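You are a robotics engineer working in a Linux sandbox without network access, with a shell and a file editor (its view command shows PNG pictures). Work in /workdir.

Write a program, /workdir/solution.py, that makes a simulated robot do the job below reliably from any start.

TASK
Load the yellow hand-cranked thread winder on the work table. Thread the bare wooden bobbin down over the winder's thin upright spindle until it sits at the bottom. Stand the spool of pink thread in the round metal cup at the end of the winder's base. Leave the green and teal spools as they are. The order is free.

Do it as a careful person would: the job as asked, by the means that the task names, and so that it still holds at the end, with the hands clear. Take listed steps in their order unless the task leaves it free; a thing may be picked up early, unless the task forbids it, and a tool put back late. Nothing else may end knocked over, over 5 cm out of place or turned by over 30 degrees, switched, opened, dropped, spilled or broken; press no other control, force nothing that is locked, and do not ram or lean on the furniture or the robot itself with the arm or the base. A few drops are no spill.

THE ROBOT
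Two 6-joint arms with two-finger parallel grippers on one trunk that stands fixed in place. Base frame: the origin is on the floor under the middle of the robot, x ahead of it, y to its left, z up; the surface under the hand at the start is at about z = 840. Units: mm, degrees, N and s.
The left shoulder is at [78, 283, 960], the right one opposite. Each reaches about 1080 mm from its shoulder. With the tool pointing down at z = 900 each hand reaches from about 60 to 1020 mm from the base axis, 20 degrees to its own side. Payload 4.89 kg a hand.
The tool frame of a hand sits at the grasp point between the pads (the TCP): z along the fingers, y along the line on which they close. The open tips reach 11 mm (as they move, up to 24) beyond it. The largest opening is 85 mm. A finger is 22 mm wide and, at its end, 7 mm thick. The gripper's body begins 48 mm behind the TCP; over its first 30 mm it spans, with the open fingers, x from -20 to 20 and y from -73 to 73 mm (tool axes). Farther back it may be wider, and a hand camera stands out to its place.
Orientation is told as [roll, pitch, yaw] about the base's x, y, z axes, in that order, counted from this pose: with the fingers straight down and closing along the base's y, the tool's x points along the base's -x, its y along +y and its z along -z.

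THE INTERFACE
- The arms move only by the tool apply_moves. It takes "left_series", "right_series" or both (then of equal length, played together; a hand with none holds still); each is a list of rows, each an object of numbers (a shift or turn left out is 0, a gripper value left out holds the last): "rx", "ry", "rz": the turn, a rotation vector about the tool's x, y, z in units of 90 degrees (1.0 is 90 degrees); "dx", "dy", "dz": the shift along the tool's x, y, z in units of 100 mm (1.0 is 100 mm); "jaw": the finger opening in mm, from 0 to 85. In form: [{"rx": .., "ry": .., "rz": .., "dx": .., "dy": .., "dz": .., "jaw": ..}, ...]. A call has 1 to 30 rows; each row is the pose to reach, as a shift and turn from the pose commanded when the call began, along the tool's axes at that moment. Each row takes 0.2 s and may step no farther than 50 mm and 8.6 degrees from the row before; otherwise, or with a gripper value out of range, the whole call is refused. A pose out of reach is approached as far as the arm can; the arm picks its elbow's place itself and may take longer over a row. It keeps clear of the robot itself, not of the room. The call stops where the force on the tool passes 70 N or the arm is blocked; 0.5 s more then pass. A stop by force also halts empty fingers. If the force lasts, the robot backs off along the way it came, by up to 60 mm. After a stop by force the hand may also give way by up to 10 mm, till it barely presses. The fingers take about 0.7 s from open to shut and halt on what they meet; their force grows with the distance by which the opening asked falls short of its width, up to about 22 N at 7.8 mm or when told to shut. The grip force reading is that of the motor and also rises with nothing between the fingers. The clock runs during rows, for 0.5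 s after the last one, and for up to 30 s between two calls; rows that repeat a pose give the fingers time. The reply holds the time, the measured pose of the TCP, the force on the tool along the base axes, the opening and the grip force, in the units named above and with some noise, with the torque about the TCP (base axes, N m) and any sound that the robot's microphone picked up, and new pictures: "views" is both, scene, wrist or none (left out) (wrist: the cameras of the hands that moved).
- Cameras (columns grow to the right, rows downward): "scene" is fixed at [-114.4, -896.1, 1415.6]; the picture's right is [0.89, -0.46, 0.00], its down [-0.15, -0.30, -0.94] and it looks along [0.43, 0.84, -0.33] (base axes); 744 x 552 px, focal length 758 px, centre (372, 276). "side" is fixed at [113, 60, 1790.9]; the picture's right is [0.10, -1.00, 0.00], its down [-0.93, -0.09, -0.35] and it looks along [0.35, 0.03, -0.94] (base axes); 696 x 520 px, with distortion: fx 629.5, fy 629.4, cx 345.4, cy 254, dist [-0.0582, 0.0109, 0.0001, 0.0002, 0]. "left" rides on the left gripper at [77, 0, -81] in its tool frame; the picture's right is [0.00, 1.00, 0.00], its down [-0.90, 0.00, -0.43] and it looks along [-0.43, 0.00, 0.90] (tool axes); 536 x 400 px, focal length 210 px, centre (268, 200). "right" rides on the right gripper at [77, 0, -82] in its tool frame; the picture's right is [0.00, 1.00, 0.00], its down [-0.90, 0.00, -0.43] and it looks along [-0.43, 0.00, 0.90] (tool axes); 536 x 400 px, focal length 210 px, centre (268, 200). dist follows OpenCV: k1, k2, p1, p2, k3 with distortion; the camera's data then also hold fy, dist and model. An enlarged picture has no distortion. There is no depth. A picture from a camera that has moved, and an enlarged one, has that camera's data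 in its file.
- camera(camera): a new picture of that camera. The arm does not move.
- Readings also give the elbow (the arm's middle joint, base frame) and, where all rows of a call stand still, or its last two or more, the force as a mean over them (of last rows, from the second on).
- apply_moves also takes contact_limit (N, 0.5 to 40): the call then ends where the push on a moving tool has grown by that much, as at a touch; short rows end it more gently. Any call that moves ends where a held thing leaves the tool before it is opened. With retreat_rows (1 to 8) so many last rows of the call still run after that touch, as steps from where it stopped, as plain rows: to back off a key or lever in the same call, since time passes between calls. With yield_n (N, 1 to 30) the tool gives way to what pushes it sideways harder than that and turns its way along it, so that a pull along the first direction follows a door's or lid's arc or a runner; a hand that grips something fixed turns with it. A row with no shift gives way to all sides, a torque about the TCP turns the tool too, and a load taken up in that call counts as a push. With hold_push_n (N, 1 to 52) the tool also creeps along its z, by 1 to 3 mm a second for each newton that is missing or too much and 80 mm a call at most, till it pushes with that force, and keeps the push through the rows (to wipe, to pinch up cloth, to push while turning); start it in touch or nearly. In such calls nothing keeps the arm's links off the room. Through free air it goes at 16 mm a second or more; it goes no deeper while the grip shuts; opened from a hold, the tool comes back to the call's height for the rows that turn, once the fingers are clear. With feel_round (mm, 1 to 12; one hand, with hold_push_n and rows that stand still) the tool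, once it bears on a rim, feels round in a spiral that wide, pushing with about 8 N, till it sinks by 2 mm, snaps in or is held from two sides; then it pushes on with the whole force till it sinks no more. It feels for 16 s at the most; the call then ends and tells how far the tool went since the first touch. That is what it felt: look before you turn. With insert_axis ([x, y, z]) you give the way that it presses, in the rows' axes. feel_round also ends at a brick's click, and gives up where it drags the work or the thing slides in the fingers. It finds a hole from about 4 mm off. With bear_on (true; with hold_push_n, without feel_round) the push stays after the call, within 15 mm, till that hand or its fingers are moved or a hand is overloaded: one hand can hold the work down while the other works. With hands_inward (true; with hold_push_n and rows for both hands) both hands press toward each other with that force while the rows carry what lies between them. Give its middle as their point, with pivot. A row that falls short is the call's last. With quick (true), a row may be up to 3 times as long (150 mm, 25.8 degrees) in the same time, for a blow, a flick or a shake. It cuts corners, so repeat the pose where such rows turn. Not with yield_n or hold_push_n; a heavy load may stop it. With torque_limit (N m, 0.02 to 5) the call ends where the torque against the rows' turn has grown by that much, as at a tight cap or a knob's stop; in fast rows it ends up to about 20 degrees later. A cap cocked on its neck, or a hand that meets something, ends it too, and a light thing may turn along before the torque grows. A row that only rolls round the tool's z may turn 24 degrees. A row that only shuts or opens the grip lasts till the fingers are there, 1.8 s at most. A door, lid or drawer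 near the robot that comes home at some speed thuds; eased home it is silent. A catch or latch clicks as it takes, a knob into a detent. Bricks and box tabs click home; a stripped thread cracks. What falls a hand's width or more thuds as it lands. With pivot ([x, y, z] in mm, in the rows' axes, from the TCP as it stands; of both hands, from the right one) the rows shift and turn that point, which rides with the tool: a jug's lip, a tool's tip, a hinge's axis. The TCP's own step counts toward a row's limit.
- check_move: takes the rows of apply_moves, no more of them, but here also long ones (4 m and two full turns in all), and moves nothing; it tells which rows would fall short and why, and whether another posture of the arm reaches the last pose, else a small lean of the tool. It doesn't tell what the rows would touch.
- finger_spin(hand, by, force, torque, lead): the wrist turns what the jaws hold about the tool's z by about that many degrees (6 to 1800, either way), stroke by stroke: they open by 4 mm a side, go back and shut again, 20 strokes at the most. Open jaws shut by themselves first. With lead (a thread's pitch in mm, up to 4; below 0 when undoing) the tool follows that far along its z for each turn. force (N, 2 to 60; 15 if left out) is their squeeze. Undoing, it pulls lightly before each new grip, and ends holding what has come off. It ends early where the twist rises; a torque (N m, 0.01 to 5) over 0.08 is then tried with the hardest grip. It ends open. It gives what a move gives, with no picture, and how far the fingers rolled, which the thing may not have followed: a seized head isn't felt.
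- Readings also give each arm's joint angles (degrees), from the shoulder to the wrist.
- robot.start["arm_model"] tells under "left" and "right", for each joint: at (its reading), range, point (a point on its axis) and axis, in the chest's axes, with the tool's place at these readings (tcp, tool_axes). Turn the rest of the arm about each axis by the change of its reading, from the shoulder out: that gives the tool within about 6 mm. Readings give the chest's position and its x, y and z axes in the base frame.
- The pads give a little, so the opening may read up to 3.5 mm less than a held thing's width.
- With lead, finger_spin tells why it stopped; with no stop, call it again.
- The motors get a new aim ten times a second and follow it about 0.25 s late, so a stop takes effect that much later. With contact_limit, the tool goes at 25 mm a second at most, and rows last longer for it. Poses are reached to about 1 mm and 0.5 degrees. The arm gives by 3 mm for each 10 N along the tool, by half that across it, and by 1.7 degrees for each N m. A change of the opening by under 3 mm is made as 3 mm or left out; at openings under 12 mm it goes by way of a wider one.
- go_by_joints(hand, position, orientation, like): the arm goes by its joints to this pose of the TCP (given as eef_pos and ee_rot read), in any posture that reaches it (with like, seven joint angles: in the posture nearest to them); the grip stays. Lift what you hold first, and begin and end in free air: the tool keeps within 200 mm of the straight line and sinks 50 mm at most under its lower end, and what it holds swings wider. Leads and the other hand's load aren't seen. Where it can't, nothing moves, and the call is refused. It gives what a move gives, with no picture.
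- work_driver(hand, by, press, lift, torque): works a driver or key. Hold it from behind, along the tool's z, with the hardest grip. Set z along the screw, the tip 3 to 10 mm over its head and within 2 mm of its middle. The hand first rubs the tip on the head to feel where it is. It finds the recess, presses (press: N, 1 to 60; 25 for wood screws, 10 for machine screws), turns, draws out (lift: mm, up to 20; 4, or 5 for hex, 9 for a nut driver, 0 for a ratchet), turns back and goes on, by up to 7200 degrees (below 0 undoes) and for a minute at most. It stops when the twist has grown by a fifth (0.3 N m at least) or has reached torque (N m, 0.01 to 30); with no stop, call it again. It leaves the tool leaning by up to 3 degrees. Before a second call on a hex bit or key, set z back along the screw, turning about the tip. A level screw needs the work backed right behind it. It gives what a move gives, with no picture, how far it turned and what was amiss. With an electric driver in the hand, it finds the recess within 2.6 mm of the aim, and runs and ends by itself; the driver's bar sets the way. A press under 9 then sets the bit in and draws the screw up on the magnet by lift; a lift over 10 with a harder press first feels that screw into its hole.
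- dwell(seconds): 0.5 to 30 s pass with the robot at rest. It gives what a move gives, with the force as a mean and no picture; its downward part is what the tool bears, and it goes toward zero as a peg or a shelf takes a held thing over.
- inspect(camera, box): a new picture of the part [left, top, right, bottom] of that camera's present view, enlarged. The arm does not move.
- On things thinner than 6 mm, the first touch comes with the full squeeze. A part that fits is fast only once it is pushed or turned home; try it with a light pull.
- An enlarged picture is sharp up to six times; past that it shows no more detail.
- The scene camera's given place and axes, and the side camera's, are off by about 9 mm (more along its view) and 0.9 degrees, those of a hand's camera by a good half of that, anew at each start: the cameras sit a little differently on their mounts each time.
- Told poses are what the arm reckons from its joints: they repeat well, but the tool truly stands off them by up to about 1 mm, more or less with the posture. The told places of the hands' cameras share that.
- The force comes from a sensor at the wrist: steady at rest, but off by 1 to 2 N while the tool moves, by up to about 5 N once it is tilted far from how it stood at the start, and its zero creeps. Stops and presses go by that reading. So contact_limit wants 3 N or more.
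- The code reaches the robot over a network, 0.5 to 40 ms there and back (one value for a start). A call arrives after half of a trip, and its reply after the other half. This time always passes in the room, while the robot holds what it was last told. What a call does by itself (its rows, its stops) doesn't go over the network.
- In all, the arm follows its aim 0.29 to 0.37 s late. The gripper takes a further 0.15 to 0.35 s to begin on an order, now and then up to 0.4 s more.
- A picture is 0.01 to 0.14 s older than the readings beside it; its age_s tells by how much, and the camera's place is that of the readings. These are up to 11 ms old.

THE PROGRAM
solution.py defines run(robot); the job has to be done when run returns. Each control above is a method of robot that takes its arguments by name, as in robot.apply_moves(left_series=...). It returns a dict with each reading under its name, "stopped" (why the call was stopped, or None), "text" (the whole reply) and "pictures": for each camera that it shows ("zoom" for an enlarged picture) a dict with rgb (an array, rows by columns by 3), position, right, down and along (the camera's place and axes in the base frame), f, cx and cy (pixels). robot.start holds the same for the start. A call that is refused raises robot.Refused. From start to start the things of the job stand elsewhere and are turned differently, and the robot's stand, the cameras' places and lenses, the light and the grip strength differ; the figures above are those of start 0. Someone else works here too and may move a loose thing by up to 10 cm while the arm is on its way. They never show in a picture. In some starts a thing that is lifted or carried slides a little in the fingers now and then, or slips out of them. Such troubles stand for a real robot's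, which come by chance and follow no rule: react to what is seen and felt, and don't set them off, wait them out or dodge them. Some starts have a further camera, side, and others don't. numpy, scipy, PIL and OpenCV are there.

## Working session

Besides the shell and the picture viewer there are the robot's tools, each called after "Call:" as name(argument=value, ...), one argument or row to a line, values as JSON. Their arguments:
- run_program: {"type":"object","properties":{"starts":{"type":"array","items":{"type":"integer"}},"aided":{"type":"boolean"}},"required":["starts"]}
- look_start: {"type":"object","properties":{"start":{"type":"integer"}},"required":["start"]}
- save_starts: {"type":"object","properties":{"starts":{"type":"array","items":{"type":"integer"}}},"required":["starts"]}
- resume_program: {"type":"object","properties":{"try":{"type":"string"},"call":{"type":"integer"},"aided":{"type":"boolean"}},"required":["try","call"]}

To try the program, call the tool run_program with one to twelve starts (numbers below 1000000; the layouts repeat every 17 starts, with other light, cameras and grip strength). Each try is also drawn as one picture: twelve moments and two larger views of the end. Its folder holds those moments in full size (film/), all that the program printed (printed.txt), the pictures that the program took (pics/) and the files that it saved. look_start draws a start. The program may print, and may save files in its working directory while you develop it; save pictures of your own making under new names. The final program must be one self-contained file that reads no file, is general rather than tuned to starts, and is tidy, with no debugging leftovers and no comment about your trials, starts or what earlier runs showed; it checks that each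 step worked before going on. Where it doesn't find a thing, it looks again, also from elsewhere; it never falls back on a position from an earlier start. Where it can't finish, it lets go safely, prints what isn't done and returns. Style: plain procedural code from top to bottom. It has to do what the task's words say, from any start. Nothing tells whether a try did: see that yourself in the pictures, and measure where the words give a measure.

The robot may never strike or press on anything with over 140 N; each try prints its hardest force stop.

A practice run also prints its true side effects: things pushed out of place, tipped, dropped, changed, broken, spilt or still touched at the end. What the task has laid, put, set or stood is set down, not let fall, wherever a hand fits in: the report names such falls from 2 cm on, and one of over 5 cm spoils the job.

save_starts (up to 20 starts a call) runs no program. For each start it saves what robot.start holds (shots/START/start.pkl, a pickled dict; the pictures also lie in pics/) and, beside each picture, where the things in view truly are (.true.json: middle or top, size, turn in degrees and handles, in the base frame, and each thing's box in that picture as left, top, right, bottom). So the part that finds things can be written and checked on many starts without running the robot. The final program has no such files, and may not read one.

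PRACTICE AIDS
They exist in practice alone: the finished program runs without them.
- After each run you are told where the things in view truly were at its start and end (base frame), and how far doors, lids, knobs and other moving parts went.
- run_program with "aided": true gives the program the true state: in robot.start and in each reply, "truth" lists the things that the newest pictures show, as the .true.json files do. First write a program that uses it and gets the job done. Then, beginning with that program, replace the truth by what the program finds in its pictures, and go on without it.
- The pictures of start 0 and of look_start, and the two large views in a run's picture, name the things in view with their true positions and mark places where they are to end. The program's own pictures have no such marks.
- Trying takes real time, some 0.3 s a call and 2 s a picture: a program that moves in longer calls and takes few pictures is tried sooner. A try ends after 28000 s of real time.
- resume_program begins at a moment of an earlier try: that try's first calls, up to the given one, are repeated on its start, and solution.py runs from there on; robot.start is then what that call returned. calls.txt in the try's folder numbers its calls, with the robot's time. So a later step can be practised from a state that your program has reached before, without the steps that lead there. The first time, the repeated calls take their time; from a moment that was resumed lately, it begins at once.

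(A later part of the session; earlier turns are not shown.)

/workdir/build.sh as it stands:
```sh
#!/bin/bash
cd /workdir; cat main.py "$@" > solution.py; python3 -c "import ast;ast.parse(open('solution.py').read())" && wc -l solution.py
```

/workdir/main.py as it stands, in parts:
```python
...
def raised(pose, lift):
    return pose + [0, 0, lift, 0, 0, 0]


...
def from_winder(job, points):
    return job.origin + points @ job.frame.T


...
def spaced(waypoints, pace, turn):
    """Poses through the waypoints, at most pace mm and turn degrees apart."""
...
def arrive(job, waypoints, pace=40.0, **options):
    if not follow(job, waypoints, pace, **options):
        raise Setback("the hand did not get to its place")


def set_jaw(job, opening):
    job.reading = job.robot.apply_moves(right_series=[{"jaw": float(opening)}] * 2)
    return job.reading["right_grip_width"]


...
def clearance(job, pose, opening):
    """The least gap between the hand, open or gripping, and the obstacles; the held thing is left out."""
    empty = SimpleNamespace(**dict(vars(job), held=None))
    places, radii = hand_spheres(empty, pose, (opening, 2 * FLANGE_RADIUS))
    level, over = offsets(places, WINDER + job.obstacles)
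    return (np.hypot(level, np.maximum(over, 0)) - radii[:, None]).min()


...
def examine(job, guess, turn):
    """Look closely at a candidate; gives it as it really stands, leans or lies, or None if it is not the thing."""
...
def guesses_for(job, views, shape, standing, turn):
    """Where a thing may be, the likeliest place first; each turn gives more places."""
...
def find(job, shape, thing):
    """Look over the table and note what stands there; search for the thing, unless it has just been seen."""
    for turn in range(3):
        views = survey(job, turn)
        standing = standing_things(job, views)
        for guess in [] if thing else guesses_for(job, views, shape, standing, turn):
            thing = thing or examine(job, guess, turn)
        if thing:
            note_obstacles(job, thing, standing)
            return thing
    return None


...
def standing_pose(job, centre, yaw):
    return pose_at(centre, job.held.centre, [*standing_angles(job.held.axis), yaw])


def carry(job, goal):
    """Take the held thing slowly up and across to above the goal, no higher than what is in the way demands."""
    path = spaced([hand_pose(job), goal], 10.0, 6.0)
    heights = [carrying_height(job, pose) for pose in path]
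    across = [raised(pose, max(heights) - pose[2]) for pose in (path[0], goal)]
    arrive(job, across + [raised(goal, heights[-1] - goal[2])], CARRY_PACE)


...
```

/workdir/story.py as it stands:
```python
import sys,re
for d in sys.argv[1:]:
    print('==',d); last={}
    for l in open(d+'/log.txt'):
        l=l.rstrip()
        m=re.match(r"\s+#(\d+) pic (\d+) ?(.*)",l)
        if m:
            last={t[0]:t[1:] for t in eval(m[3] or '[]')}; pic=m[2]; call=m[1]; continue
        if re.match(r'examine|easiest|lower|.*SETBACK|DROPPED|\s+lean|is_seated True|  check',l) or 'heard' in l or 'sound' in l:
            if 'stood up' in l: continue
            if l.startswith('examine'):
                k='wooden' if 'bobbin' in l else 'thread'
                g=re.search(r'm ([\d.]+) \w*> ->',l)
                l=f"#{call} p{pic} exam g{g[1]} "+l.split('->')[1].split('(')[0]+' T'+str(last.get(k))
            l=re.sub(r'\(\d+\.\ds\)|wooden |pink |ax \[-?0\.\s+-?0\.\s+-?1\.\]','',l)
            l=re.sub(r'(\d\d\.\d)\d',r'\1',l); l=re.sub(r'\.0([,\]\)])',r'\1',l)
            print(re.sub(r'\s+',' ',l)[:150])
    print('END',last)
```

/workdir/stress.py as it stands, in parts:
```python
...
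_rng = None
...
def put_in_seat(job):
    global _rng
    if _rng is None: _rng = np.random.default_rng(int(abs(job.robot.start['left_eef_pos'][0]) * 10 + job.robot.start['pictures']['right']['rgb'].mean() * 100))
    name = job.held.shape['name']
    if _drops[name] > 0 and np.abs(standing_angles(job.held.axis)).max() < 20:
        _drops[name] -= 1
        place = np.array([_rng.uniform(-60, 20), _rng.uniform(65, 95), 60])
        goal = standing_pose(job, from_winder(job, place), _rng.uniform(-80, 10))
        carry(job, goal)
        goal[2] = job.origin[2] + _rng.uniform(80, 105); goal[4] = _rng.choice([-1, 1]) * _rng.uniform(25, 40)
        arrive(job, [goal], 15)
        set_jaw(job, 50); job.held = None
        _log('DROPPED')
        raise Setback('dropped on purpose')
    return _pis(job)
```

```bash
cd /workdir && sed -n 490,560p main.py; cat off.py; cat t15.py
```

```text
        for number, shape in enumerate((DISC, CUP)):
            part = ray_fit(view, sighting(shape, places[number]), 14)
            if part.match > 0.45:
                sights.append((view["told"], number, (part.centre - view["place"]) @ view["axes"]))
        job.mount, places = adjust(sights, places)
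    along = (places[1] - places[0]) * [1, 1, 0]
    if len(sights) < 9 or abs(np.linalg.norm(along) - CUP["seat"][0]) > 2:
        raise Setback("the winder could not be measured")
    job.origin = places[0] - DISC["seat"]
    job.frame = frame_along(UP, along)
    job.yaw = (heading_of(along) + 100) % 180 - 100


# ---------------------------------------------------------------- finding the loose things

def survey(job, turn):
    """Pictures of the table round the winder; each turn takes them from elsewhere."""
    yaw, spread = ((0, 0), (45, 30), (-45, 60))[turn]
    set_jaw(job, 85)
    views = []
    for x, y in ((20, 30 + spread), (-130 - spread / 2, 30), (-130, -180 - spread), (20 + spread / 2, -190 - spread)):
        follow(job, overhead_route(job, np.array([*job.origin + [x, y, 240], 0, 0, yaw])))
        views.append(look(job))

    grid = lattice([400, 400, 0], 10.0)
    points = from_winder(job, grid)
    tints = np.array([np.where(in_sight(view, points)[:, None], tint(view, points), np.nan) for view in views])
    by_the_base = (np.abs(grid[:, 0]) < 80) & (np.abs(np.abs(grid[:, 1]) - 90) < 30)
    job.wood = np.nanmedian(tints[:, by_the_base], axis=(0, 1))
    bare = (np.abs(tints - job.wood).max(2) < 0.13).any(0)
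    room = 10 * distance_transform_edt(np.pad(bare.reshape(81, 81), 1))[1:-1, 1:-1].ravel()
    job.bare_spots = [(spot, free) for spot, free in zip(grid, room) if free > 40 and not (spot % 20).any()]
    return views


def scan(job, views, shape, axis, colours):
    """The likeliest places on the table or the winder's base for a thing with this axis and one of these colours."""
    on_table = job.origin + lattice([275, 350, 0], 39.0) + [-50, -90, 0]
    on_base = from_winder(job, lattice([100, 20, 0], 20.0) + [-10, 0, BASE_HEIGHT])
    found = []
    for thing in sweep(views, shape, axis, np.vstack([on_table, on_base[::2]]) + half_height(shape, axis) * UP)[:40]:
        showing = [view for view in views if in_sight(view, thing.centre)]
        if len(found) < 8 and showing and colour_of(job, showing, thing) in colours:
            thing = slide_fit(showing, thing, [2, 2, 0], finest=0.5)
            thing.match *= len(showing) / (len(showing) + 0.3)
            thing.colour = colour_of(job, showing, thing)
            found.append(thing)
    return found


def look_twice(job, point, turn=0):
    """Enlarged pictures of a place from two sides."""
    views = []
    for yaw in ((45, -45), (45, 135), (-90, 0))[turn]:
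        height = point[2] - job.origin[2]
        follow(job, overhead_route(job, pose_at(point, [-40, 0, max(TRAVEL_HEIGHT - height, 130)], [0, 0, yaw])))
        views.append(look(job, point, 62))
    return views


def heading_fit(views, thing):
    """Turn a lying thing a little on the table, to where its outline matches best."""
    axes = [leaning(90, heading_of(thing.axis) + angle) for angle in range(-6, 7, 2)]
    return best_first(slide_fit(views, sighting(thing.shape, thing.centre, axis), [3, 3, 3]) for axis in axes)[0]


def examine(job, guess, turn):
    """Look closely at a candidate; gives it as it really stands, leans or lies, or None if it is not the thing."""
    shape = guess.shape
    views = look_twice(job, guess.centre, turn)
    ground = guess.centre - half_height(shape, guess.axis) * UP
"""offline helpers"""
import json,glob,re,cv2,numpy as np,importlib
from main import *
np.set_printoptions(precision=2,suppress=True,linewidth=220)
def picfile(run,n): return sorted(glob.glob(f'{run}/pics/*_zoom.png'))[n-1]
def mount_of(run):
    l=[l for l in open(run+'/log.txt') if l.startswith('measure_winder origin')][-1]
    a=[np.array(x.split(),float) for x in re.findall(r'\[([^\]]*)\]',l)]
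    return SimpleNamespace(origin=a[0],frame=frame_along(UP,a[1]),mount=a[2],obstacles=[],held=None,yaw=-45)
def view_of(run,n,mount=None):
    f=picfile(run,n); p=json.load(open(f[:-4]+'.json')); p['rgb']=cv2.imread(f)[...,::-1]
    return make_view(p,mount_of(run).mount if mount is None else mount)
def draw(view,thing,im=None,col=(0,255,0)):
    im=np.ascontiguousarray(view['rgb'].astype(np.uint8)) if im is None else im
    for u in project(view,outline(thing.shape,thing.centre,thing.axis,view['place'],64)[0]): cv2.circle(im,(int(u[0]*8),int(u[1]*8)),6,col,-1,cv2.LINE_AA,3)
    return im
def sheet(ims,out='v/a.png',cols=3,s=1.0):
    ims=[cv2.resize(np.ascontiguousarray(i).astype(np.uint8),None,fx=s,fy=s,interpolation=cv2.INTER_AREA) for i in ims]
    while len(ims)%cols: ims.append(ims[0]*0)
    cv2.imwrite(out,np.vstack([np.hstack(ims[i:i+cols]) for i in range(0,len(ims),cols)])[...,::-1])
def show(t): return f"{t.centre} ax {t.axis} m {t.match:.2f}"
import sys
from off import *
import main as M
run='runs/014_start44'; J=mount_of(run); J.wood=np.array([float(x) for x in re.search(r'wood \[([^\]]*)\]',open(run+'/log.txt').read())[1].split()]); J.loaded=[]
views=[view_of(run,n) for n in range(19,23)]
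st=standing_things(J,views)
for t in st: print('standing',show(t),t.colour)
for t in guesses_for(J,views,BOBBIN,st,2): print('guess',show(t))
# the false bobbin
for pics,c in (((23,24),[597.8,-215.2,860]),((34,35),[403.9,-8,860]),((50,51),[573,161.6,860])):
    vs=[view_of(run,n) for n in pics]
    M.look_twice=lambda *a: vs
    t=sighting(BOBBIN,np.array(c)+[0,0,10.])
    print(pics,colour_of(J,vs,t),M.examine(J,sighting(BOBBIN,np.array(c,float)),0))
ims=[]
for v in views:
    c=project(v,np.array([469,52,867.])).astype(int); r=90
    ims.append(np.pad(v['rgb'],((400,400),(400,400),(0,0)))[c[1]+400-r:c[1]+400+r,c[0]+400-r:c[0]+400+r])
sheet(ims,cols=4,s=1.6)
```

```bash
cd /workdir && python3 - <<'E'
s=open('main.py').read()
old='''        for guess in [] if thing else guesses_for(job, views, shape, standing, turn):
            thing = thing or examine(job, guess, turn)
        if thing:
'''
new='''        if not thing:
            for guess in guesses_for(job, views, shape, standing, turn):
                thing = thing or examine(job, guess, turn)
        if thing:
'''
assert old in s
open('main.py','w').write(s.replace(old,new))
s=open('stress.py').read()
old=s[s.index("        place = np.array([_rng"):s.index("        set_jaw(job, 50)")]
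new='''        for _ in range(500):
            place = np.array([_rng.uniform(-60, 20), _rng.uniform(65, 100), 60])
            first = standing_pose(job, from_winder(job, place), _rng.uniform(-80, 10))
            first[2] = job.origin[2] + _rng.uniform(80, 105)
            goal = first.copy(); goal[4] = _rng.choice([-1, 1]) * _rng.uniform(25, 40)
            if min(clearance(job, p, 50) for p in spaced([raised(first, 80), first, goal, raised(goal, 120)], 10, 5)) > 8: break
        carry(job, first)
        arrive(job, [first, goal], 15)
'''
open('stress.py','w').write(s.replace(old,new))
E
cat stress.py; ./build.sh hooks.py stress.py
```

```text
# ---- practice only: drop things on purpose
_rng = None
_drops = {'wooden bobbin': 2, 'pink spool': 1}
_pis = put_in_seat
def put_in_seat(job):
    global _rng
    if _rng is None: _rng = np.random.default_rng(int(abs(job.robot.start['left_eef_pos'][0]) * 10 + job.robot.start['pictures']['right']['rgb'].mean() * 100))
    name = job.held.shape['name']
    if _drops[name] > 0 and np.abs(standing_angles(job.held.axis)).max() < 20:
        _drops[name] -= 1
        for _ in range(500):
            place = np.array([_rng.uniform(-60, 20), _rng.uniform(65, 100), 60])
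            first = standing_pose(job, from_winder(job, place), _rng.uniform(-80, 10))
            first[2] = job.origin[2] + _rng.uniform(80, 105)
            goal = first.copy(); goal[4] = _rng.choice([-1, 1]) * _rng.uniform(25, 40)
            if min(clearance(job, p, 50) for p in spaced([raised(first, 80), first, goal, raised(goal, 120)], 10, 5)) > 8: break
        carry(job, first)
        arrive(job, [first, goal], 15)
        set_jaw(job, 50); job.held = None
        _log('DROPPED')
        raise Setback('dropped on purpose')
    return _pis(job)
966 solution.py
```

Call:
run_program(
  starts=[40,44,35,52,57,63],
  aided=true,
)

```text
start 40: the program ran to its end; ended at 476 s after 275 calls; force stops 0; side effects: none; picture: runs/015_start40/film.png
truly, at the start (base frame, mm): wooden bobbin middle [442.0, 114.0, 860.0], turned 92.0 degrees; winder spindle top [523.0, 113.0, 916.0], turned -45.0 degrees; thread spool middle [496.0, -110.0, 865.0], turned -8.0 degrees; winder spool cup top [472.0, 165.0, 855.0], turned -45.0 degrees; winder spindle middle [523.0, 113.0, 914.0], turned to -0.0 degrees (shut 0.0, open 360.0); winder crank middle [617.0, 41.0, 950.0], turned to -0.0 degrees (shut 0.0, open 360.0); thread spool middle [559.0, -255.0, 865.0], turned 135.0 degrees; thread spool middle [598.0, -293.0, 865.0], turned 135.0 degrees; spare button middle [735.0, 212.0, 842.0], turned 155.0 degrees
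truly, at the end (base frame, mm): wooden bobbin middle [523.0, 113.0, 936.0], turned -82.0 degrees; winder spindle top [523.0, 113.0, 916.0], turned -45.0 degrees; thread spool middle [471.0, 165.0, 881.0], turned -10.0 degrees; winder spool cup top [472.0, 165.0, 855.0], turned -45.0 degrees; winder spindle middle [523.0, 113.0, 914.0], turned to -0.2 degrees (shut 0.0, open 360.0); winder crank middle [617.0, 41.0, 950.0], turned to -0.1 degrees (shut 0.0, open 360.0); spare button middle [735.0, 212.0, 842.0], turned 155.0 degrees; button jar lid middle [834.0, 113.0, 919.0], turned -55.0 degrees; spare button middle [792.0, 198.0, 842.0], turned 135.0 degrees; button jar middle [834.0, 113.0, 881.0], turned -55.0 degrees; thread spool middle [559.0, -255.0, 865.0], turned 135.0 degrees
truly, parts that move: winder spindle turns from 0 (shut) to 360 (open) degrees: -0 at the start, -0.2 to -0 on the way, -0.2 at the end; winder crank turns from 0 (shut) to 360 (open) degrees: -0 at the start, -0.1 to -0 on the way, -0.1 at the end; presser foot slides from 0 (shut) to 25 (open) mm: 0 at the start, 0 to 0 on the way, 0 at the end; needle bar slides from 0 (shut) to 22 (open) mm: 0 at the start, 0 to 0 on the way, 0 at the end; work table thread top drawer slides from 0 (shut) to 350 (open) mm: 0 at the start, 0 to 0 on the way, 0 at the end
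The wooden bobbin: dropped on purpose
The wooden bobbin: it has to be stood up and taken anew
The wooden bobbin: dropped on purpose
The wooden bobbin: it has to be stood up and taken anew
The wooden bobbin: it has to be stood up and taken anew
The pink spool: dropped on purpose
The winder is loaded.

start 44: the program ran to its end; ended at 497 s after 281 calls; force stops 0; side effects: none; picture: runs/015_start44/film.png
truly, at the start (base frame, mm): wooden bobbin middle [374.0, 87.0, 860.0], turned 69.0 degrees; winder spindle top [488.0, 78.0, 916.0], turned -45.0 degrees; thread spool middle [494.0, -115.0, 865.0], turned -143.0 degrees; winder spool cup top [436.0, 129.0, 855.0], turned -45.0 degrees; winder spindle middle [488.0, 78.0, 914.0], turned to -0.0 degrees (shut 0.0, open 360.0); winder crank middle [582.0, 6.0, 950.0], turned to -0.0 degrees (shut 0.0, open 360.0); thread spool middle [598.0, -215.0, 865.0], turned 135.0 degrees; thread spool middle [637.0, -254.0, 865.0], turned 135.0 degrees; presser foot middle [847.0, -163.0, 1060.0], slid to 0.0 (shut 0.0, open 25.0); spare button middle [700.0, 177.0, 842.0], turned 155.0 degrees; needle bar middle [832.0, -178.0, 955.0], slid to 0.0 (shut 0.0, open 22.0); spare button middle [757.0, 163.0, 842.0], turned 135.0 degrees; button jar lid middle [799.0, 78.0, 919.0], turned -55.0 degrees; button jar middle [799.0, 78.0, 881.0], turned -55.0 degrees
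truly, at the end (base frame, mm): 
truly, parts that move: winder spindle turns from 0 (shut) to 360 (open) degrees: -0 at the start, -0 to 0.1 on the way, 0.1 at the end; winder crank turns from 0 (shut) to 360 (open) degrees: -0 at the start, -0 to -0 on the way, 0 at the end; presser foot slides from 0 (shut) to 25 (open) mm: 0 at the start, 0 to 0 on the way, 0 at the end; needle bar slides from 0 (shut) to 22 (open) mm: 0 at the start, 0 to 0 on the way, 0 at the end; work table thread top drawer slides from 0 (shut) to 350 (open) mm: 0 at the start, 0 to 0 on the way, 0 at the end
The wooden bobbin: dropped on purpose
The wooden bobbin: it has to be stood up and taken anew
The wooden bobbin: dropped on purpose
The wooden bobbin: it has to be stood up and taken anew
The pink spool: dropped on purpose
The pink spool: it has to be stood up and taken anew
The winder is loaded.

start 35: the program ran to its end; ended at 553 s after 307 calls; force stops 0; side effects: none; picture: runs/015_start35/film.png
truly, at the start (base frame, mm): wooden bobbin middle [267.0, 13.0, 860.0], turned -43.0 degrees; winder spindle top [488.0, 78.0, 916.0], turned -45.0 degrees; thread spool middle [414.0, -123.0, 865.0], turned -7.0 degrees; winder spool cup top [436.0, 129.0, 855.0], turned -45.0 degrees; winder spindle middle [488.0, 78.0, 914.0], turned to -0.0 degrees (shut 0.0, open 360.0); winder crank middle [582.0, 6.0, 950.0], turned to -0.0 degrees (shut 0.0, open 360.0); spare button middle [700.0, 177.0, 842.0], turned 155.0 degrees; thread spool middle [530.0, -283.0, 865.0], turned 135.0 degrees; button jar lid middle [799.0, 78.0, 919.0], turned -55.0 degrees; spare button middle [757.0, 163.0, 842.0], turned 135.0 degrees; thread spool middle [569.0,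 -322.0, 865.0], turned 135.0 degrees; button jar middle [799.0, 78.0, 881.0], turned -55.0 degrees; presser foot middle [847.0, -163.0, 1060.0], slid to 0.0 (shut 0.0, open 25.0); needle bar middle [832.0, -178.0, 955.0], slid to 0.0 (shut 0.0, open 22.0)
truly, at the end (base frame, mm): wooden bobbin middle [488.0, 77.0, 936.0], turned 98.0 degrees; winder spindle top [488.0, 78.0, 916.0], turned -45.0 degrees; thread spool middle [436.0, 130.0, 881.0], turned -86.0 degrees; winder spool cup top [436.0, 129.0, 855.0], turned -45.0 degrees; winder spindle middle [488.0, 78.0, 914.0], turned to -0.3 degrees (shut 0.0, open 360.0); winder crank middle [582.0, 6.0, 950.0], turned to -0.1 degrees (shut 0.0, open 360.0); spare button middle [700.0, 177.0, 842.0], turned 155.0 degrees; button jar lid middle [799.0, 78.0, 919.0], turned -55.0 degrees; spare button middle [757.0, 163.0, 842.0], turned 135.0 degrees; button jar middle [799.0, 78.0, 881.0], turned -55.0 degrees; thread spool middle [530.0, -283.0, 865.0], turned 135.0 degrees
truly, parts that move: winder spindle turns from 0 (shut) to 360 (open) degrees: -0 at the start, -0.3 to -0 on the way, -0.3 at the end; winder crank turns from 0 (shut) to 360 (open) degrees: -0 at the start, -0.1 to -0 on the way, -0.1 at the end; presser foot slides from 0 (shut) to 25 (open) mm: 0 at the start, 0 to 0 on the way, 0 at the end; needle bar slides from 0 (shut) to 22 (open) mm: 0 at the start, 0 to 0 on the way, 0 at the end; work table thread top drawer slides from 0 (shut) to 350 (open) mm: 0 at the start, 0 to 0 on the way, 0 at the end
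The wooden bobbin: dropped on purpose
The wooden bobbin: it has to be stood up and taken anew
Setting down: stopped in row 14 (right hand): the held thing left the tool; the commanded pose is now the measured one
The wooden bobbin: it has to be stood up and taken anew
The wooden bobbin: dropped on purpose
The wooden bobbin: it has to be stood up and taken anew
The pink spool: dropped on purpose
The pink spool: it has to be stood up and taken anew
The winder is loaded.

start 52: the program ran to its end; ended at 621 s after 360 calls; force stops 0; side effects: none; picture: runs/015_start52/film.png
truly, at the start (base frame, mm): wooden bobbin middle [267.0, 13.0, 860.0], turned -43.0 degrees; winder spindle top [488.0, 78.0, 916.0], turned -45.0 degrees; thread spool middle [414.0, -123.0, 865.0], turned -7.0 degrees; winder spool cup top [436.0, 129.0, 855.0], turned -45.0 degrees; winder spindle middle [488.0, 78.0, 914.0], turned to -0.0 degrees (shut 0.0, open 360.0); winder crank middle [582.0, 6.0, 950.0], turned to -0.0 degrees (shut 0.0, open 360.0); thread spool middle [530.0, -283.0, 865.0], turned 135.0 degrees; presser foot middle [847.0, -163.0, 1060.0], slid to 0.0 (shut 0.0, open 25.0); thread spool middle [569.0, -322.0, 865.0], turned 135.0 degrees; spare button middle [700.0, 177.0, 842.0], turned 155.0 degrees; needle bar middle [832.0, -178.0, 955.0], slid to 0.0 (shut 0.0, open 22.0); spare button middle [757.0, 163.0, 842.0], turned 135.0 degrees; button jar lid middle [799.0, 78.0, 919.0], turned -55.0 degrees; button jar middle [799.0, 78.0, 881.0], turned -55.0 degrees
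truly, at the end (base frame, mm): wooden bobbin middle [489.0, 78.0, 936.0], turned 52.0 degrees; winder spindle top [488.0, 78.0, 916.0], turned -45.0 degrees; thread spool middle [437.0, 129.0, 881.0], turned 94.0 degrees; winder spool cup top [436.0, 129.0, 855.0], turned -45.0 degrees; winder spindle middle [488.0, 78.0, 914.0], turned to -0.1 degrees (shut 0.0, open 360.0); winder crank middle [582.0, 6.0, 950.0], turned to -0.0 degrees (shut 0.0, open 360.0); spare button middle [700.0, 177.0, 842.0], turned 155.0 degrees; button jar lid middle [799.0, 78.0, 919.0], turned -55.0 degrees; spare button middle [757.0, 163.0, 842.0], turned 135.0 degrees; button jar middle [799.0, 78.0, 881.0], turned -55.0 degrees; thread spool middle [530.0, -283.0, 865.0], turned 135.0 degrees
truly, parts that move: winder spindle turns from 0 (shut) to 360 (open) degrees: -0 at the start, -0.1 to -0 on the way, -0.1 at the end; winder crank turns from 0 (shut) to 360 (open) degrees: -0 at the start, -0 to -0 on the way, -0 at the end; presser foot slides from 0 (shut) to 25 (open) mm: 0 at the start, 0 to 0 on the way, 0 at the end; needle bar slides from 0 (shut) to 22 (open) mm: 0 at the start, 0 to 0 on the way, 0 at the end; work table thread top drawer slides from 0 (shut) to 350 (open) mm: 0 at the start, 0 to 0 on the way, 0 at the end
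The wooden bobbin: dropped on purpose
The wooden bobbin: it has to be stood up and taken anew
The wooden bobbin: it has to be stood up and taken anew
The wooden bobbin: it is no longer where it was seen
The wooden bobbin: dropped on purpose
The wooden bobbin: it has to be stood up and taken anew
The wooden bobbin: it has to be stood up and taken anew
The pink spool: dropped on purpose
The pink spool: it has to be stood up and taken anew
The winder is loaded.

start 57: the program ran to its end; ended at 591 s after 336 calls; force stops 0; side effects: none; picture: runs/015_start57/film.png
truly, at the start (base frame, mm): wooden bobbin middle [442.0, 114.0, 860.0], turned 92.0 degrees; winder spindle top [523.0, 113.0, 916.0], turned -45.0 degrees; thread spool middle [496.0, -110.0, 865.0], turned -8.0 degrees; winder spool cup top [472.0, 165.0, 855.0], turned -45.0 degrees; winder crank middle [617.0, 41.0, 950.0], turned to -0.0 degrees (shut 0.0, open 360.0); thread spool middle [559.0, -255.0, 865.0], turned 135.0 degrees; thread spool middle [598.0, -293.0, 865.0], turned 135.0 degrees; winder spindle middle [523.0, 113.0, 914.0], turned to -0.0 degrees (shut 0.0, open 360.0); presser foot middle [882.0, -128.0, 1060.0], slid to 0.0 (shut 0.0, open 25.0); needle bar middle [867.0, -143.0, 955.0], slid to 0.0 (shut 0.0, open 22.0); button jar lid middle [834.0, 113.0, 919.0], turned -55.0 degrees
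truly, at the end (base frame, mm): wooden bobbin middle [524.0, 113.0, 936.0], turned 68.0 degrees; winder spindle top [523.0, 113.0, 916.0], turned -45.0 degrees; thread spool middle [471.0, 165.0, 881.0], turned -153.0 degrees; winder spool cup top [472.0, 165.0, 855.0], turned -45.0 degrees; winder spindle middle [523.0, 113.0, 914.0], turned to -0.2 degrees (shut 0.0, open 360.0); winder crank middle [617.0, 41.0, 950.0], turned to -0.1 degrees (shut 0.0, open 360.0); spare button middle [735.0, 212.0, 842.0], turned 155.0 degrees; button jar lid middle [834.0, 113.0, 919.0], turned -55.0 degrees; spare button middle [792.0, 198.0, 842.0], turned 135.0 degrees; button jar middle [834.0, 113.0, 881.0], turned -55.0 degrees; thread spool middle [559.0, -255.0, 865.0], turned 135.0 degrees
truly, parts that move: winder crank turns from 0 (shut) to 360 (open) degrees: -0 at the start, -0.1 to -0 on the way, -0.1 at the end; winder spindle turns from 0 (shut) to 360 (open) degrees: -0 at the start, -0.2 to -0 on the way, -0.2 at the end; presser foot slides from 0 (shut) to 25 (open) mm: 0 at the start, 0 to 0 on the way, 0 at the end; needle bar slides from 0 (shut) to 22 (open) mm: 0 at the start, 0 to 0 on the way, 0 at the end; work table thread top drawer slides from 0 (shut) to 350 (open) mm: 0 at the start, 0 to 0 on the way, 0 at the end
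The wooden bobbin: dropped on purpose
The wooden bobbin: it has to be stood up and taken anew
The wooden bobbin: dropped on purpose
The wooden bobbin: it has to be stood up and taken anew
The wooden bobbin: stopped in row 7 (right hand): the held thing left the tool; the commanded pose is now the measured one
The pink spool: dropped on purpose
The pink spool: it has to be stood up and taken anew
Setting down: stopped in row 6 (right hand): the held thing left the tool; the commanded pose is now the measured one
The pink spool: it has to be stood up and taken anew
The winder is loaded.

start 63: the program ran to its end; ended at 714 s after 404 calls; force stops 0; side effects: none; picture: runs/015_start63/film.png
truly, at the start (base frame, mm): wooden bobbin middle [323.0, 155.0, 860.0], turned 48.0 degrees; winder spindle top [488.0, 148.0, 916.0], turned -45.0 degrees; thread spool middle [436.0, -36.0, 865.0], turned 158.0 degrees; winder spool cup top [436.0, 200.0, 855.0], turned -45.0 degrees; winder crank middle [582.0, 77.0, 950.0], turned to -0.0 degrees (shut 0.0, open 360.0); thread spool middle [578.0, -165.0, 865.0], turned 135.0 degrees; winder spindle middle [488.0, 148.0, 914.0], turned to -0.0 degrees (shut 0.0, open 360.0); thread spool middle [617.0, -204.0, 865.0], turned 135.0 degrees; presser foot middle [847.0, -92.0, 1060.0], slid to 0.0 (shut 0.0, open 25.0); spare button middle [700.0, 247.0, 842.0], turned 155.0 degrees; needle bar middle [832.0, -107.0, 955.0], slid to 0.0 (shut 0.0, open 22.0); spare button middle [757.0, 233.0, 842.0], turned 135.0 degrees
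truly, at the end (base frame, mm): 
truly, parts that move: winder crank turns from 0 (shut) to 360 (open) degrees: -0 at the start, -0 to 0.7 on the way, 0.6 at the end; winder spindle turns from 0 (shut) to 360 (open) degrees: -0 at the start, -0 to 2.1 on the way, 1.9 at the end; presser foot slides from 0 (shut) to 25 (open) mm: 0 at the start, 0 to 0 on the way, 0 at the end; needle bar slides from 0 (shut) to 22 (open) mm: 0 at the start, 0 to 0 on the way, 0 at the end; work table thread top drawer slides from 0 (shut) to 350 (open) mm: 0 at the start, 0 to 0 on the way, 0 at the end
The wooden bobbin: it is no longer where it was seen
The wooden bobbin: stopped in row 8 (right hand): the held thing left the tool; the commanded pose is now the measured one
The wooden bobbin: it has to be stood up and taken anew
The wooden bobbin: it has to be stood up and taken anew
The wooden bobbin: stopped in row 6 (right hand): the held thing left the tool; the commanded pose is now the measured one
The wooden bobbin: the hand did not get to its place
The wooden bobbin: the hand did not get to its place
The wooden bobbin: the hand did not get to its place
The wooden bobbin: the hand did not get to its place
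The wooden bobbin: it has to be stood up and taken anew
The wooden bobbin: it has to be stood up and taken anew
The wooden bobbin: stopped in row 7 (right hand): the held thing left the tool; the commanded pose is now the measured one
The pink spool: dropped on purpose
Not done: the bobbin does not sit on the spindle.
```

```bash
cd /workdir && python3 story.py runs/015_start63
```

```text
== runs/015_start63
#32 p15 exam g0.58 <bobbin [324.0 154.9 859.9] m 0.70 > T([323, 155, 860], 0, 48)
easiest [324.0 154.9 870.4 0. 0. -45. ] open 60 gap 7.3 
pick SETBACK it is no longer where it was seen
#51 p22 exam g0.48 <bobbin [338.1 102.2 859.9] m 0.71 > T([337, 102, 860], 0, 40)
easiest [338.1 102.2 870.4 0. 0. -45. ] open 60 gap 7.3 
 lean <bobbin [417.2 1.02 853.8] ax [0.87 0.5 0. ] m 0.64 >
#78 p31 exam g0.33 <bobbin [417.2 1.02 855.9] ax [0.87 0.5 0. ] m 0.64 > T([416, 1, 855], 90, 119)
easiest [417.2 1.02 874.9 0. 0. -60. ] open 54.0 gap 11.8 
easiest [388.1 49.6 876.6 0. 0. -45. ] open 57.0 gap 13.5 
lower 18.2 
 lean <bobbin [394.1 46.5 857.1] ax [-0.23 0.3 0.93] m 0.21 >
#99 p37 exam g0.00 <bobbin [390.5 52.8 855.9] ax [0.72 0.69 0. ] m 0.77 > T([390, 53, 855], 90, 135)
easiest [370.2 33.3 867.4 0. -40. 44. ] open 60 gap 4.1 
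easiest [ 357.2 36.9 888.9 0.41 50. -105. ] open 46.4 gap 27.0 
lower 15.9 
#132 p47 exam g0.00 <bobbin [361.4 49.2 860] m 0.65 > T([361, 49, 860], 0, 52)
easiest [361.4 49.2 870.5 0. 0. -45. ] open 60 gap 7.4 
 lean <bobbin [478.3 52.0 854.3] ax [-0.64 0.77 -0. ] m 0.73 >
#168 p60 exam g0.47 <bobbin [478.3 52.0 855.9] ax [-0.64 0.77 0. ] m 0.73 > T([478, 52, 855], 90, 41)
easiest [473.5 57.7 868.9 0. -30. -50. ] open 44 gap 4.7 
pick SETBACK the hand did not get to its place
 lean <bobbin [478.3 52.1 854.4] ax [-0.64 0.77 -0. ] m 0.71 >
#188 p67 exam g0.44 <bobbin [478.3 52.1 855.9] ax [-0.64 0.77 -0. ] m 0.71 > T([478, 52, 855], 90, 41)
easiest [473.5 57.8 868.9 0. -30. -50. ] open 44 gap 4.6 
pick SETBACK the hand did not get to its place
 lean <bobbin [478.5 52.1 854.2] ax [-0.64 0.77 -0. ] m 0.70 >
#208 p74 exam g0.46 <bobbin [478.5 52.1 855.9] ax [-0.64 0.77 0. ] m 0.70 > T([478, 52, 855], 90, 41)
easiest [473.6 57.8 868.9 0. -30. -50. ] open 44 gap 4.5 
pick SETBACK the hand did not get to its place
 lean <bobbin [478.6 51.9 854] ax [-0.64 0.77 -0. ] m 0.66 >
#228 p81 exam g0.45 <bobbin [478.6 51.9 855.9] ax [-0.64 0.77 -0. ] m 0.66 > T([478, 52, 855], 90, 41)
easiest [473.8 57.6 868.9 0. -30. -50. ] open 44 gap 4.6 
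pick SETBACK the hand did not get to its place
 lean <bobbin [478.3 52.1 854.7] ax [-0.64 0.77 -0. ] m 0.73 >
#248 p88 exam g0.47 <bobbin [478.3 52.1 855.9] ax [-0.64 0.77 -0. ] m 0.73 > T([478, 52, 855], 90, 41)
easiest [473.5 57.8 868.9 0. -30. -50. ] open 44 gap 4.6 
easiest [403.6 62.4 880.5 0. 0. -45. ] open 46.4 gap 17.5 
lower 14.1 
#269 p94 exam g0.00 <bobbin [399.9 67.6 855.9] ax [-0.69 0.72 0. ] m 0.75 > T([399, 67, 855], 90, 44)
easiest [380.3 87.8 867.4 0. -40. -46. ] open 60 gap 4.1 
easiest [ 370.9 80.2 889.2 0.14 50.3 -105. ] open 46.4 gap 27.5 
 lean <bobbin [375.1 94.8 876.8] ax [-0.02 -0.07 1. ] m 0.66 >
lower 15.3 
#302 p104 exam g0.00 <bobbin [373.7 91.3 859.9] m 0.69 > T([373, 92, 860], 180, -38)
easiest [373.7 91.3 870.4 0. 0. -45. ] open 60 gap 7.3 
put_in_seat SETBACK stopped in row 7 (right hand): the held thing left the tool; the commanded pose is now the measured one
#339 p118 exam g0.61 <bobbin [416.8 75.7 859.9] m 0.69 > T([416, 76, 860], 180, -14)
#353 p124 exam g0.53 <spool [437.0 -36.2 864.9] m 0.65 > T([436, -36, 865], 0, 158)
easiest [437.0 -36.2 882.9 0. 0. -45. ] open 60 gap 19.8 
DROPPED
#380 p133 exam g0.54 <spool [381.3 111.2 864.9] m 0.66 > TNone
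easiest [381.3 111.2 882.9 0. 0. -45. ] open 60 gap 19.8 
lower -0.6 
#403 p140 exam g0.00 <spool [436.6 199.7 881] m 0.70 > TNone
is_seated True 
is_seated True 
END {}
```

View /workdir/runs/015_start63/film.png

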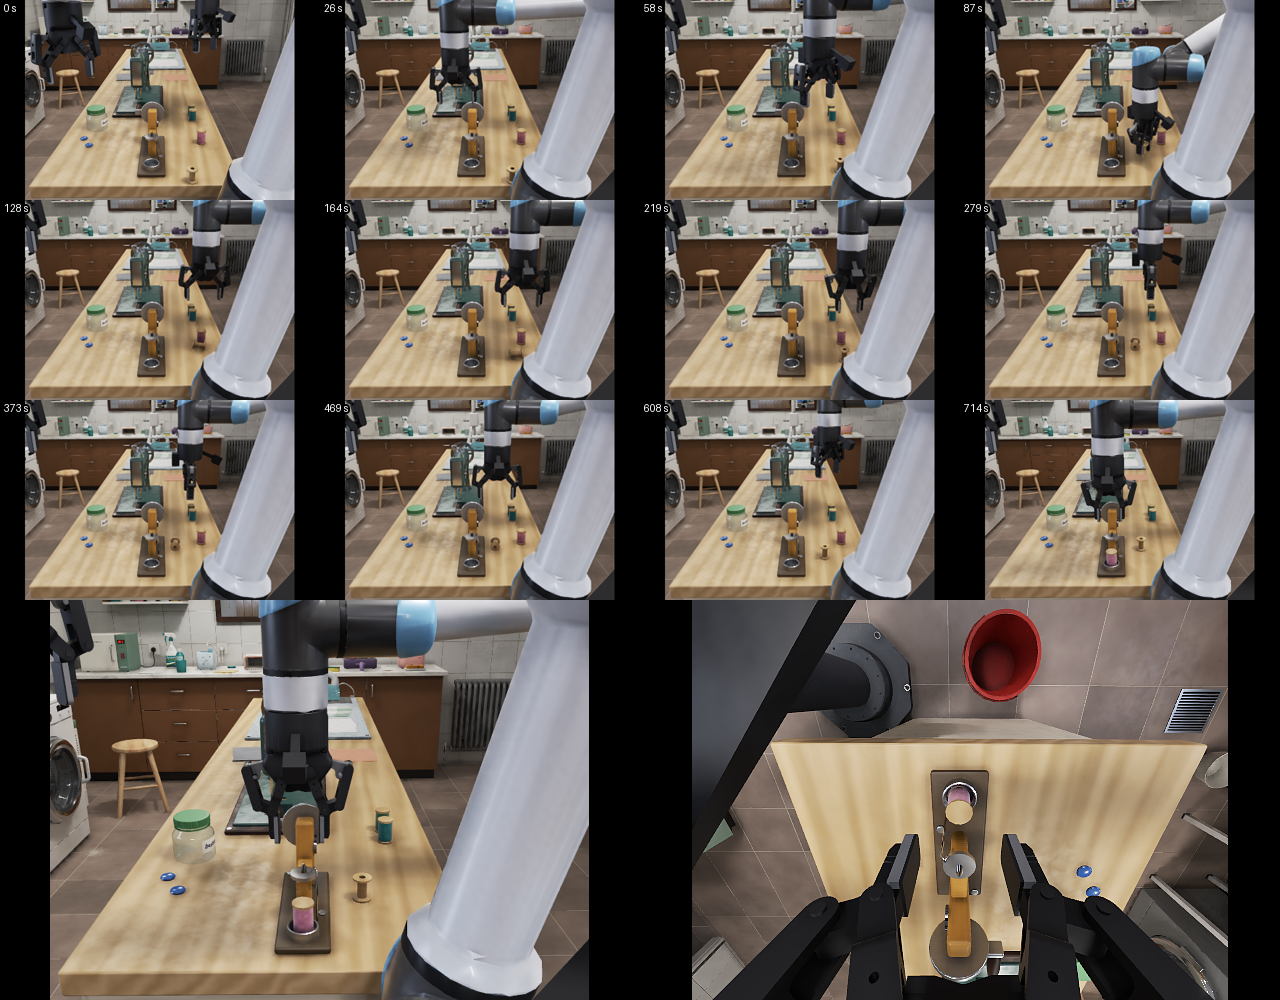

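```bash
cd /workdir && grep -nE "^\s+#(5[2-9]|6[0-9]) |^(check_held|pick|put_in)|fit in" runs/015_start63/log.txt | sed -n 1,34p | cut -c1-220; echo ......; awk '/#168 /,/#178 /' runs/015_start63/log.txt | cut -c1-240
```

```text
60:    fit in pick <wooden bobbin [318.38 154.52 857.83] ax [0. 0. 1.] m 0.12 >
61:pick SETBACK it is no longer where it was seen
82:  #53 t 73.7 [310.1, 130.3, 1039.7] [-0.3, -0.4, -44.9] F [0.1, -0.6, 0.8] w 60.5 0.0  
83:  #54 t 75.5 [338.6, 102.7, 930.4] [0.2, 0.1, -44.9] F [-0.3, -0.4, 0.8] w 60.2 0.0  
84:  #55 t 76.5 [337.9, 102.2, 930.6] [0.2, 0.2, -45.4] F [0.3, -0.3, 0.8] w 60.5 0.1  
85:  #56 pic 23 [('wooden', [337.0, 102.0, 860.0], 0, 40.0), ('thread', [436.0, -36.0, 865.0], 0, 158.0)]
86:    fit in pick <wooden bobbin [337.63 103.15 859.96] ax [0. 0. 1.] m 0.73 >
87:  #57 t 80.0 [338.0, 103.5, 870.4] [0.1, 0.1, -44.9] F [0.4, -0.8, 0.7] w 60.2 0.1  
88:  #58 pic 24 [('wooden', [337.0, 102.0, 860.0], 0, 40.0), ('thread', [436.0, -36.0, 865.0], 0, 158.0)]
89:    fit in pick <wooden bobbin [337.88 102.9  859.96] ax [0. 0. 1.] m 0.77 >
90:  #59 t 81.9 [337.9, 103.4, 870.8] [-0.1, 0.1, -44.9] F [0.2, -0.7, 1.1] w 31.7 42.9  
91:  #60 t 83.5 [337.4, 103.1, 885.7] [-0.1, 0.1, -44.9] F [0.8, -0.2, 0.1] w 31.7 42.4  
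92:  #61 pic 25 [('wooden', [338.0, 103.0, 875.0], 0, 40.0), ('thread', [436.0, -36.0, 865.0], 0, 158.0)]
93:    fit in check_held <wooden bobbin [338.32 103.18 875.01] ax [0. 0. 1.] m 0.67 >
94:check_held <wooden bobbin [-0.61  0.72 10.69] ax [ 0.  0. -1.] m 0.00 > abs [338.32 103.18 875.01] (0.7s)
95:pick ok (1.4s)
96:  #62 t 86.9 [412.5, 85.7, 887.5] [0.0, 0.1, 2.7] F [-0.2, -0.4, 0.4] w 31.7 42.5  
97:  #63 t 88.9 [412.0, 86.3, 943.8] [0.2, -21.8, 2.8] F [0.2, -0.3, 0.8] w 0.0 34.8 stopped in row 8 (right hand): the held thing left the tool; the comma 
98:  #64 t 90.9 [412.0, 86.3, 943.7] [0.1, -21.9, 2.8] F [0.0, -0.1, 0.7] w 0.0 34.1  
99:  #65 t 92.5 [411.9, 86.0, 1040.0] [0.1, -21.8, 2.8] F [0.5, -0.3, 0.9] w 0.0 34.8  
100:  #66 t 94.4 [411.8, 86.1, 1040.0] [0.1, -21.8, 2.8] F [0.7, -0.3, 0.8] w 85.1 0.1  
101:  #67 t 96.4 [508.7, 178.9, 1079.9] [0.0, 0.0, 0.1] F [0.4, -0.6, 0.5] w 85.1 0.0  
102:  #68 pic 26 [('wooden', [416.0, 1.0, 855.0], 90, 119.0), ('thread', [436.0, -36.0, 865.0], 0, 158.0)]
103:  #69 t 98.5 [358.3, 178.9, 1079.8] [0.0, -0.1, 0.0] F [0.6, -0.4, 1.0] w 85.1 0.0  
139:    fit in pick <wooden bobbin [416.76   2.02 854.83] ax [0.87 0.5  0.  ] m 0.68 >
142:    fit in pick <wooden bobbin [416.88   1.9  854.96] ax [0.87 0.5  0.  ] m 0.72 >
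146:    fit in check_held <wooden bobbin [417.68   1.78 871.83] ax [ 0.87  0.49 -0.01] m 0.59 >
147:check_held <wooden bobbin [-0.42  0.79 20.57] ax [-0.01  1.    0.01] m 0.00 > abs [417.68   1.78 871.83] (0.6s)
148:pick ok (1.1s)
149:put_in_seat SETBACK it has to be stood up and taken anew
154:    fit in check_held <wooden bobbin [387.7   50.69 867.25] ax [ 0.71  0.7  -0.01] m 0.61 >
155:check_held <wooden bobbin [ 1.33  0.29 25.44] ax [-0.01  1.    0.01] m 0.00 > abs [387.7   50.69 867.25] (0.7s)
186:    fit in pick <wooden bobbin [391.    53.39 854.08] ax [0.72 0.69 0.  ] m 0.79 >
189:    fit in pick <wooden bobbin [391.    53.64 854.08] ax [0.72 0.69 0.  ] m 0.67 >
......
  #168 pic 60 [('wooden', [478.0, 52.0, 855.0], 90, 41.0), ('thread', [436.0, -36.0, 865.0], 0, 158.0)]
    lean <wooden bobbin [478.38  52.02 854.33] ax [-0.64  0.77 -0.  ] m 0.73 >
examine <wooden bobbin [477.88  52.02 855.96] ax [-0.67  0.74  0.  ] m 0.47 wood> -> <wooden bobbin [478.38  52.02 855.96] ax [-0.64  0.77  0.  ] m 0.73 > (4.0s)
find obst [[-95.0, 166.0, 50.0], [-287.0, 158.0, 50.0]] spots 216 wood [ 0.13 -0.27] (16.5s)
is_seated False (0.0s)
easiest [473.56  57.77 868.95   0.   -30.   -50.  ] open 44 gap 4.7 (0.1s)
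  #170 t 288.8 [449.4, 81.5, 1039.8] [0.1, 0.0, -44.9] F [1.1, -0.3, 0.9] w 44.5 0.2  
  #171 t 291.7 [473.6, 57.5, 928.7] [-0.3, -30.0, -49.7] F [0.0, -1.2, 2.4] w 44.5 0.1  
  #172 t 292.7 [473.6, 57.5, 928.8] [0.4, -30.0, -50.5] F [-0.1, -1.1, 2.2] w 44.5 0.1  
  #173 pic 61 [('wooden', [478.0, 52.0, 855.0], 90, 41.0), ('thread', [436.0, -36.0, 865.0], 0, 158.0)]
    fit in pick <wooden bobbin [478.13  53.27 854.83] ax [-0.64  0.77  0.  ] m 0.62 >
  #174 t 296.4 [473.7, 58.8, 871.2] [0.4, -29.7, -50.0] F [0.0, -1.2, 2.1] w 44.5 0.1 stopped in row 3 (right hand): the force on the tool changed by as muc 
pick SETBACK the hand did not get to its place
  #175 t 298.6 [473.8, 59.2, 1040.1] [0.3, -29.8, -50.0] F [0.2, -0.8, 1.5] w 44.5 0.0  
  #176 t 300.2 [473.8, 59.2, 1040.1] [0.3, -29.8, -50.0] F [0.5, -0.7, 1.4] w 85.1 0.0  
  #177 t 303.9 [508.3, 179.0, 1080.0] [0.2, 0.0, 0.1] F [0.4, -0.5, 1.0] w 85.1 0.0  
  #178 pic 62 [('wooden', [478.0, 52.0, 855.0], 90, 41.0), ('thread', [436.0, -36.0, 865.0], 0, 158.0)]
```

```bash
cd /workdir && awk '/#133 /,/#152 /' runs/015_start63/log.txt | cut -c1-220; echo .....; awk '/#314 /,/#328 /' runs/015_start63/log.txt | cut -c1-220; echo ....; awk '/#249 /,/#258 /' runs/015_start63/log.txt | cut -c1-220
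```

```text
  #133 t 221.3 [333.6, 79.0, 1040.5] [-0.3, -0.1, -45.1] F [1.0, -0.9, 0.8] w 85.1 0.1  
  #134 t 223.9 [508.2, 178.4, 1079.3] [0.1, 0.0, 0.0] F [0.5, -0.7, 1.0] w 85.1 0.0  
  #135 pic 48 [('wooden', [361.0, 49.0, 860.0], 0, 52.0), ('thread', [436.0, -36.0, 865.0], 0, 158.0)]
  #136 t 226.0 [358.4, 178.3, 1080.6] [0.1, 0.0, 0.0] F [0.9, -0.3, 1.0] w 85.1 0.0  
  #137 pic 49 [('wooden', [361.0, 49.0, 860.0], 0, 52.0), ('thread', [436.0, -36.0, 865.0], 0, 158.0)]
  #138 t 228.5 [358.2, -31.4, 1080.1] [0.1, 0.0, 0.0] F [0.5, 0.0, 0.9] w 85.1 0.1  
  #139 pic 50 [('wooden', [361.0, 49.0, 860.0], 0, 52.0), ('thread', [436.0, -36.0, 865.0], 0, 158.0)]
  #140 t 230.6 [509.1, -41.6, 1079.8] [-0.3, -0.1, 0.0] F [0.7, -0.6, 1.2] w 85.1 0.2  
  #141 pic 51 [('wooden', [361.0, 49.0, 860.0], 0, 52.0), ('thread', [436.0, -36.0, 865.0], 0, 158.0)]
scan [<pink spool [436.88 -35.98 864.96] ax [0. 0. 1.] m 0.55 pink>, <pink spool [ 578.88 -165.98  864.96] ax [0. 0. 1.] m 0.46 green>, <pink spool [ 616.88 -204.48  864.96] ax [0. 0. 1.] m 0.27 green>, <pink spool [441.
scan [<wooden bobbin [361.38  49.52 859.96] ax [0. 0. 1.] m 0.53 wood>, <wooden bobbin [432.38 194.02 859.96] ax [0. 0. 1.] m 0.20 None>, <wooden bobbin [549.77  90.13 871.96] ax [0. 0. 1.] m 0.20 wood>, <wooden bobbin [
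find obst [[-95.0, 166.0, 50.0], [-287.0, 157.0, 50.0]] spots 219 wood [ 0.12 -0.27] (1.6s)
is_seated False (0.0s)
easiest [361.44  49.23 870.55   0.     0.   -45.  ] open 60 gap 7.4 (0.2s)
  #143 t 233.8 [508.8, -41.6, 1079.9] [-0.2, -0.1, 0.0] F [0.6, -0.8, 1.4] w 60.5 0.1  
  #144 t 236.9 [360.6, 49.3, 930.8] [0.0, 0.0, -44.8] F [0.3, -0.4, 1.1] w 60.5 0.1  
  #145 t 237.9 [362.1, 49.3, 931.0] [0.0, 0.0, -45.3] F [0.8, -1.0, 1.0] w 60.5 0.2  
  #146 pic 52 [('wooden', [361.0, 49.0, 860.0], 0, 52.0), ('thread', [436.0, -36.0, 865.0], 0, 158.0)]
    fit in pick <wooden bobbin [361.06  49.85 860.05] ax [0. 0. 1.] m 0.71 >
  #147 t 241.4 [361.0, 49.9, 870.5] [0.0, 0.0, -44.7] F [0.8, -0.4, 0.6] w 60.5 0.1  
  #148 pic 53 [('wooden', [361.0, 49.0, 860.0], 0, 52.0), ('thread', [436.0, -36.0, 865.0], 0, 158.0)]
    fit in pick <wooden bobbin [360.94  50.1  860.17] ax [0. 0. 1.] m 0.81 >
  #149 t 243.3 [361.1, 50.0, 870.5] [0.0, 0.0, -44.8] F [1.0, -0.2, 1.2] w 31.7 43.3  
  #150 t 244.9 [360.4, 50.4, 885.8] [0.0, 0.0, -45.2] F [0.6, -0.1, 0.7] w 31.7 42.6  
  #151 pic 54 [('wooden', [360.0, 50.0, 875.0], 0, 52.0), ('thread', [436.0, -36.0, 865.0], 0, 158.0)]
    fit in check_held <wooden bobbin [360.69  50.78 874.85] ax [0. 0. 1.] m 0.65 >
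check_held <wooden bobbin [ 0.06  0.48 10.95] ax [ 0.  0. -1.] m 0.00 > abs [360.69  50.78 874.85] (0.5s)
pick ok (1.2s)
  #152 t 247.6 [416.4, 84.1, 886.9] [-0.1, 0.0, -22.3] F [0.7, -0.4, 0.7] w 31.7 42.7  
.....
  #314 t 580.7 [373.8, 91.0, 930.6] [0.0, 0.0, -45.0] F [-0.1, -0.6, 1.7] w 60.5 0.1  
  #315 t 581.7 [373.8, 91.0, 930.7] [0.0, 0.0, -45.0] F [0.2, -0.7, 1.6] w 60.5 0.1  
  #316 pic 109 [('wooden', [373.0, 92.0, 860.0], 180, -38.0), ('thread', [436.0, -36.0, 865.0], 0, 158.0)]
    fit in pick <wooden bobbin [373.29  92.33 860.08] ax [0. 0. 1.] m 0.76 >
  #317 t 585.2 [373.1, 92.3, 869.9] [0.0, 0.0, -45.0] F [0.2, -0.5, 1.5] w 60.5 0.0  
  #318 pic 110 [('wooden', [373.0, 92.0, 860.0], 180, -38.0), ('thread', [436.0, -36.0, 865.0], 0, 158.0)]
    fit in pick <wooden bobbin [373.42  92.33 860.08] ax [0. 0. 1.] m 0.74 >
  #319 t 587.1 [373.2, 92.3, 870.1] [0.1, 0.0, -45.0] F [0.2, -0.3, 1.6] w 31.7 43.2  
  #320 t 588.7 [373.3, 92.5, 885.9] [0.0, 0.0, -45.0] F [0.5, -0.5, 1.4] w 31.7 43.1  
  #321 pic 111 [('wooden', [373.0, 92.0, 876.0], 180, -37.0), ('thread', [436.0, -36.0, 865.0], 0, 158.0)]
    fit in check_held <wooden bobbin [373.7   92.97 875.83] ax [0. 0. 1.] m 0.64 >
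check_held <wooden bobbin [ 0.05  0.62 10.07] ax [ 0.  0. -1.] m 0.00 > abs [373.7   92.97 875.83] (0.7s)
pick ok (1.3s)
  #322 t 591.4 [417.0, 78.0, 885.7] [0.0, -0.4, -45.5] F [-0.3, -0.7, 1.3] w 31.7 42.9  
  #323 pic 112 [('wooden', [417.0, 77.0, 876.0], 180, -38.0), ('thread', [436.0, -36.0, 865.0], 0, 158.0)]
    fit in check_held <wooden bobbin [417.81  78.24 875.63] ax [-0.  0.  1.] m 0.62 >
check_held <wooden bobbin [-0.33  0.74 10.07] ax [-0. -0. -1.] m 0.00 > abs [417.81  78.24 875.63] (0.6s)
  #324 t 593.7 [417.6, 77.3, 968.0] [0.1, -0.4, -45.5] F [0.1, -0.4, 1.1] w 0.0 33.4 stopped in row 7 (right hand): the held thing left the tool; the comma 
put_in_seat SETBACK stopped in row 7 (right hand): the held thing left the tool; the commanded pose is now the measured one
  #325 t 595.8 [417.7, 77.2, 967.9] [0.0, -0.4, -45.5] F [0.2, -0.5, 1.2] w 0.0 33.5  
  #326 t 597.2 [417.3, 76.6, 1040.0] [0.0, -0.4, -45.5] F [0.2, -0.9, 1.3] w 0.0 33.5  
  #327 t 599.2 [417.3, 76.6, 1039.9] [0.0, -0.4, -45.5] F [-0.2, -0.8, 1.4] w 85.1 0.0  
  #328 t 601.8 [508.5, 178.7, 1079.8] [0.0, 0.3, 0.1] F [-0.4, -0.6, 1.4] w 85.1 0.0  
....
```

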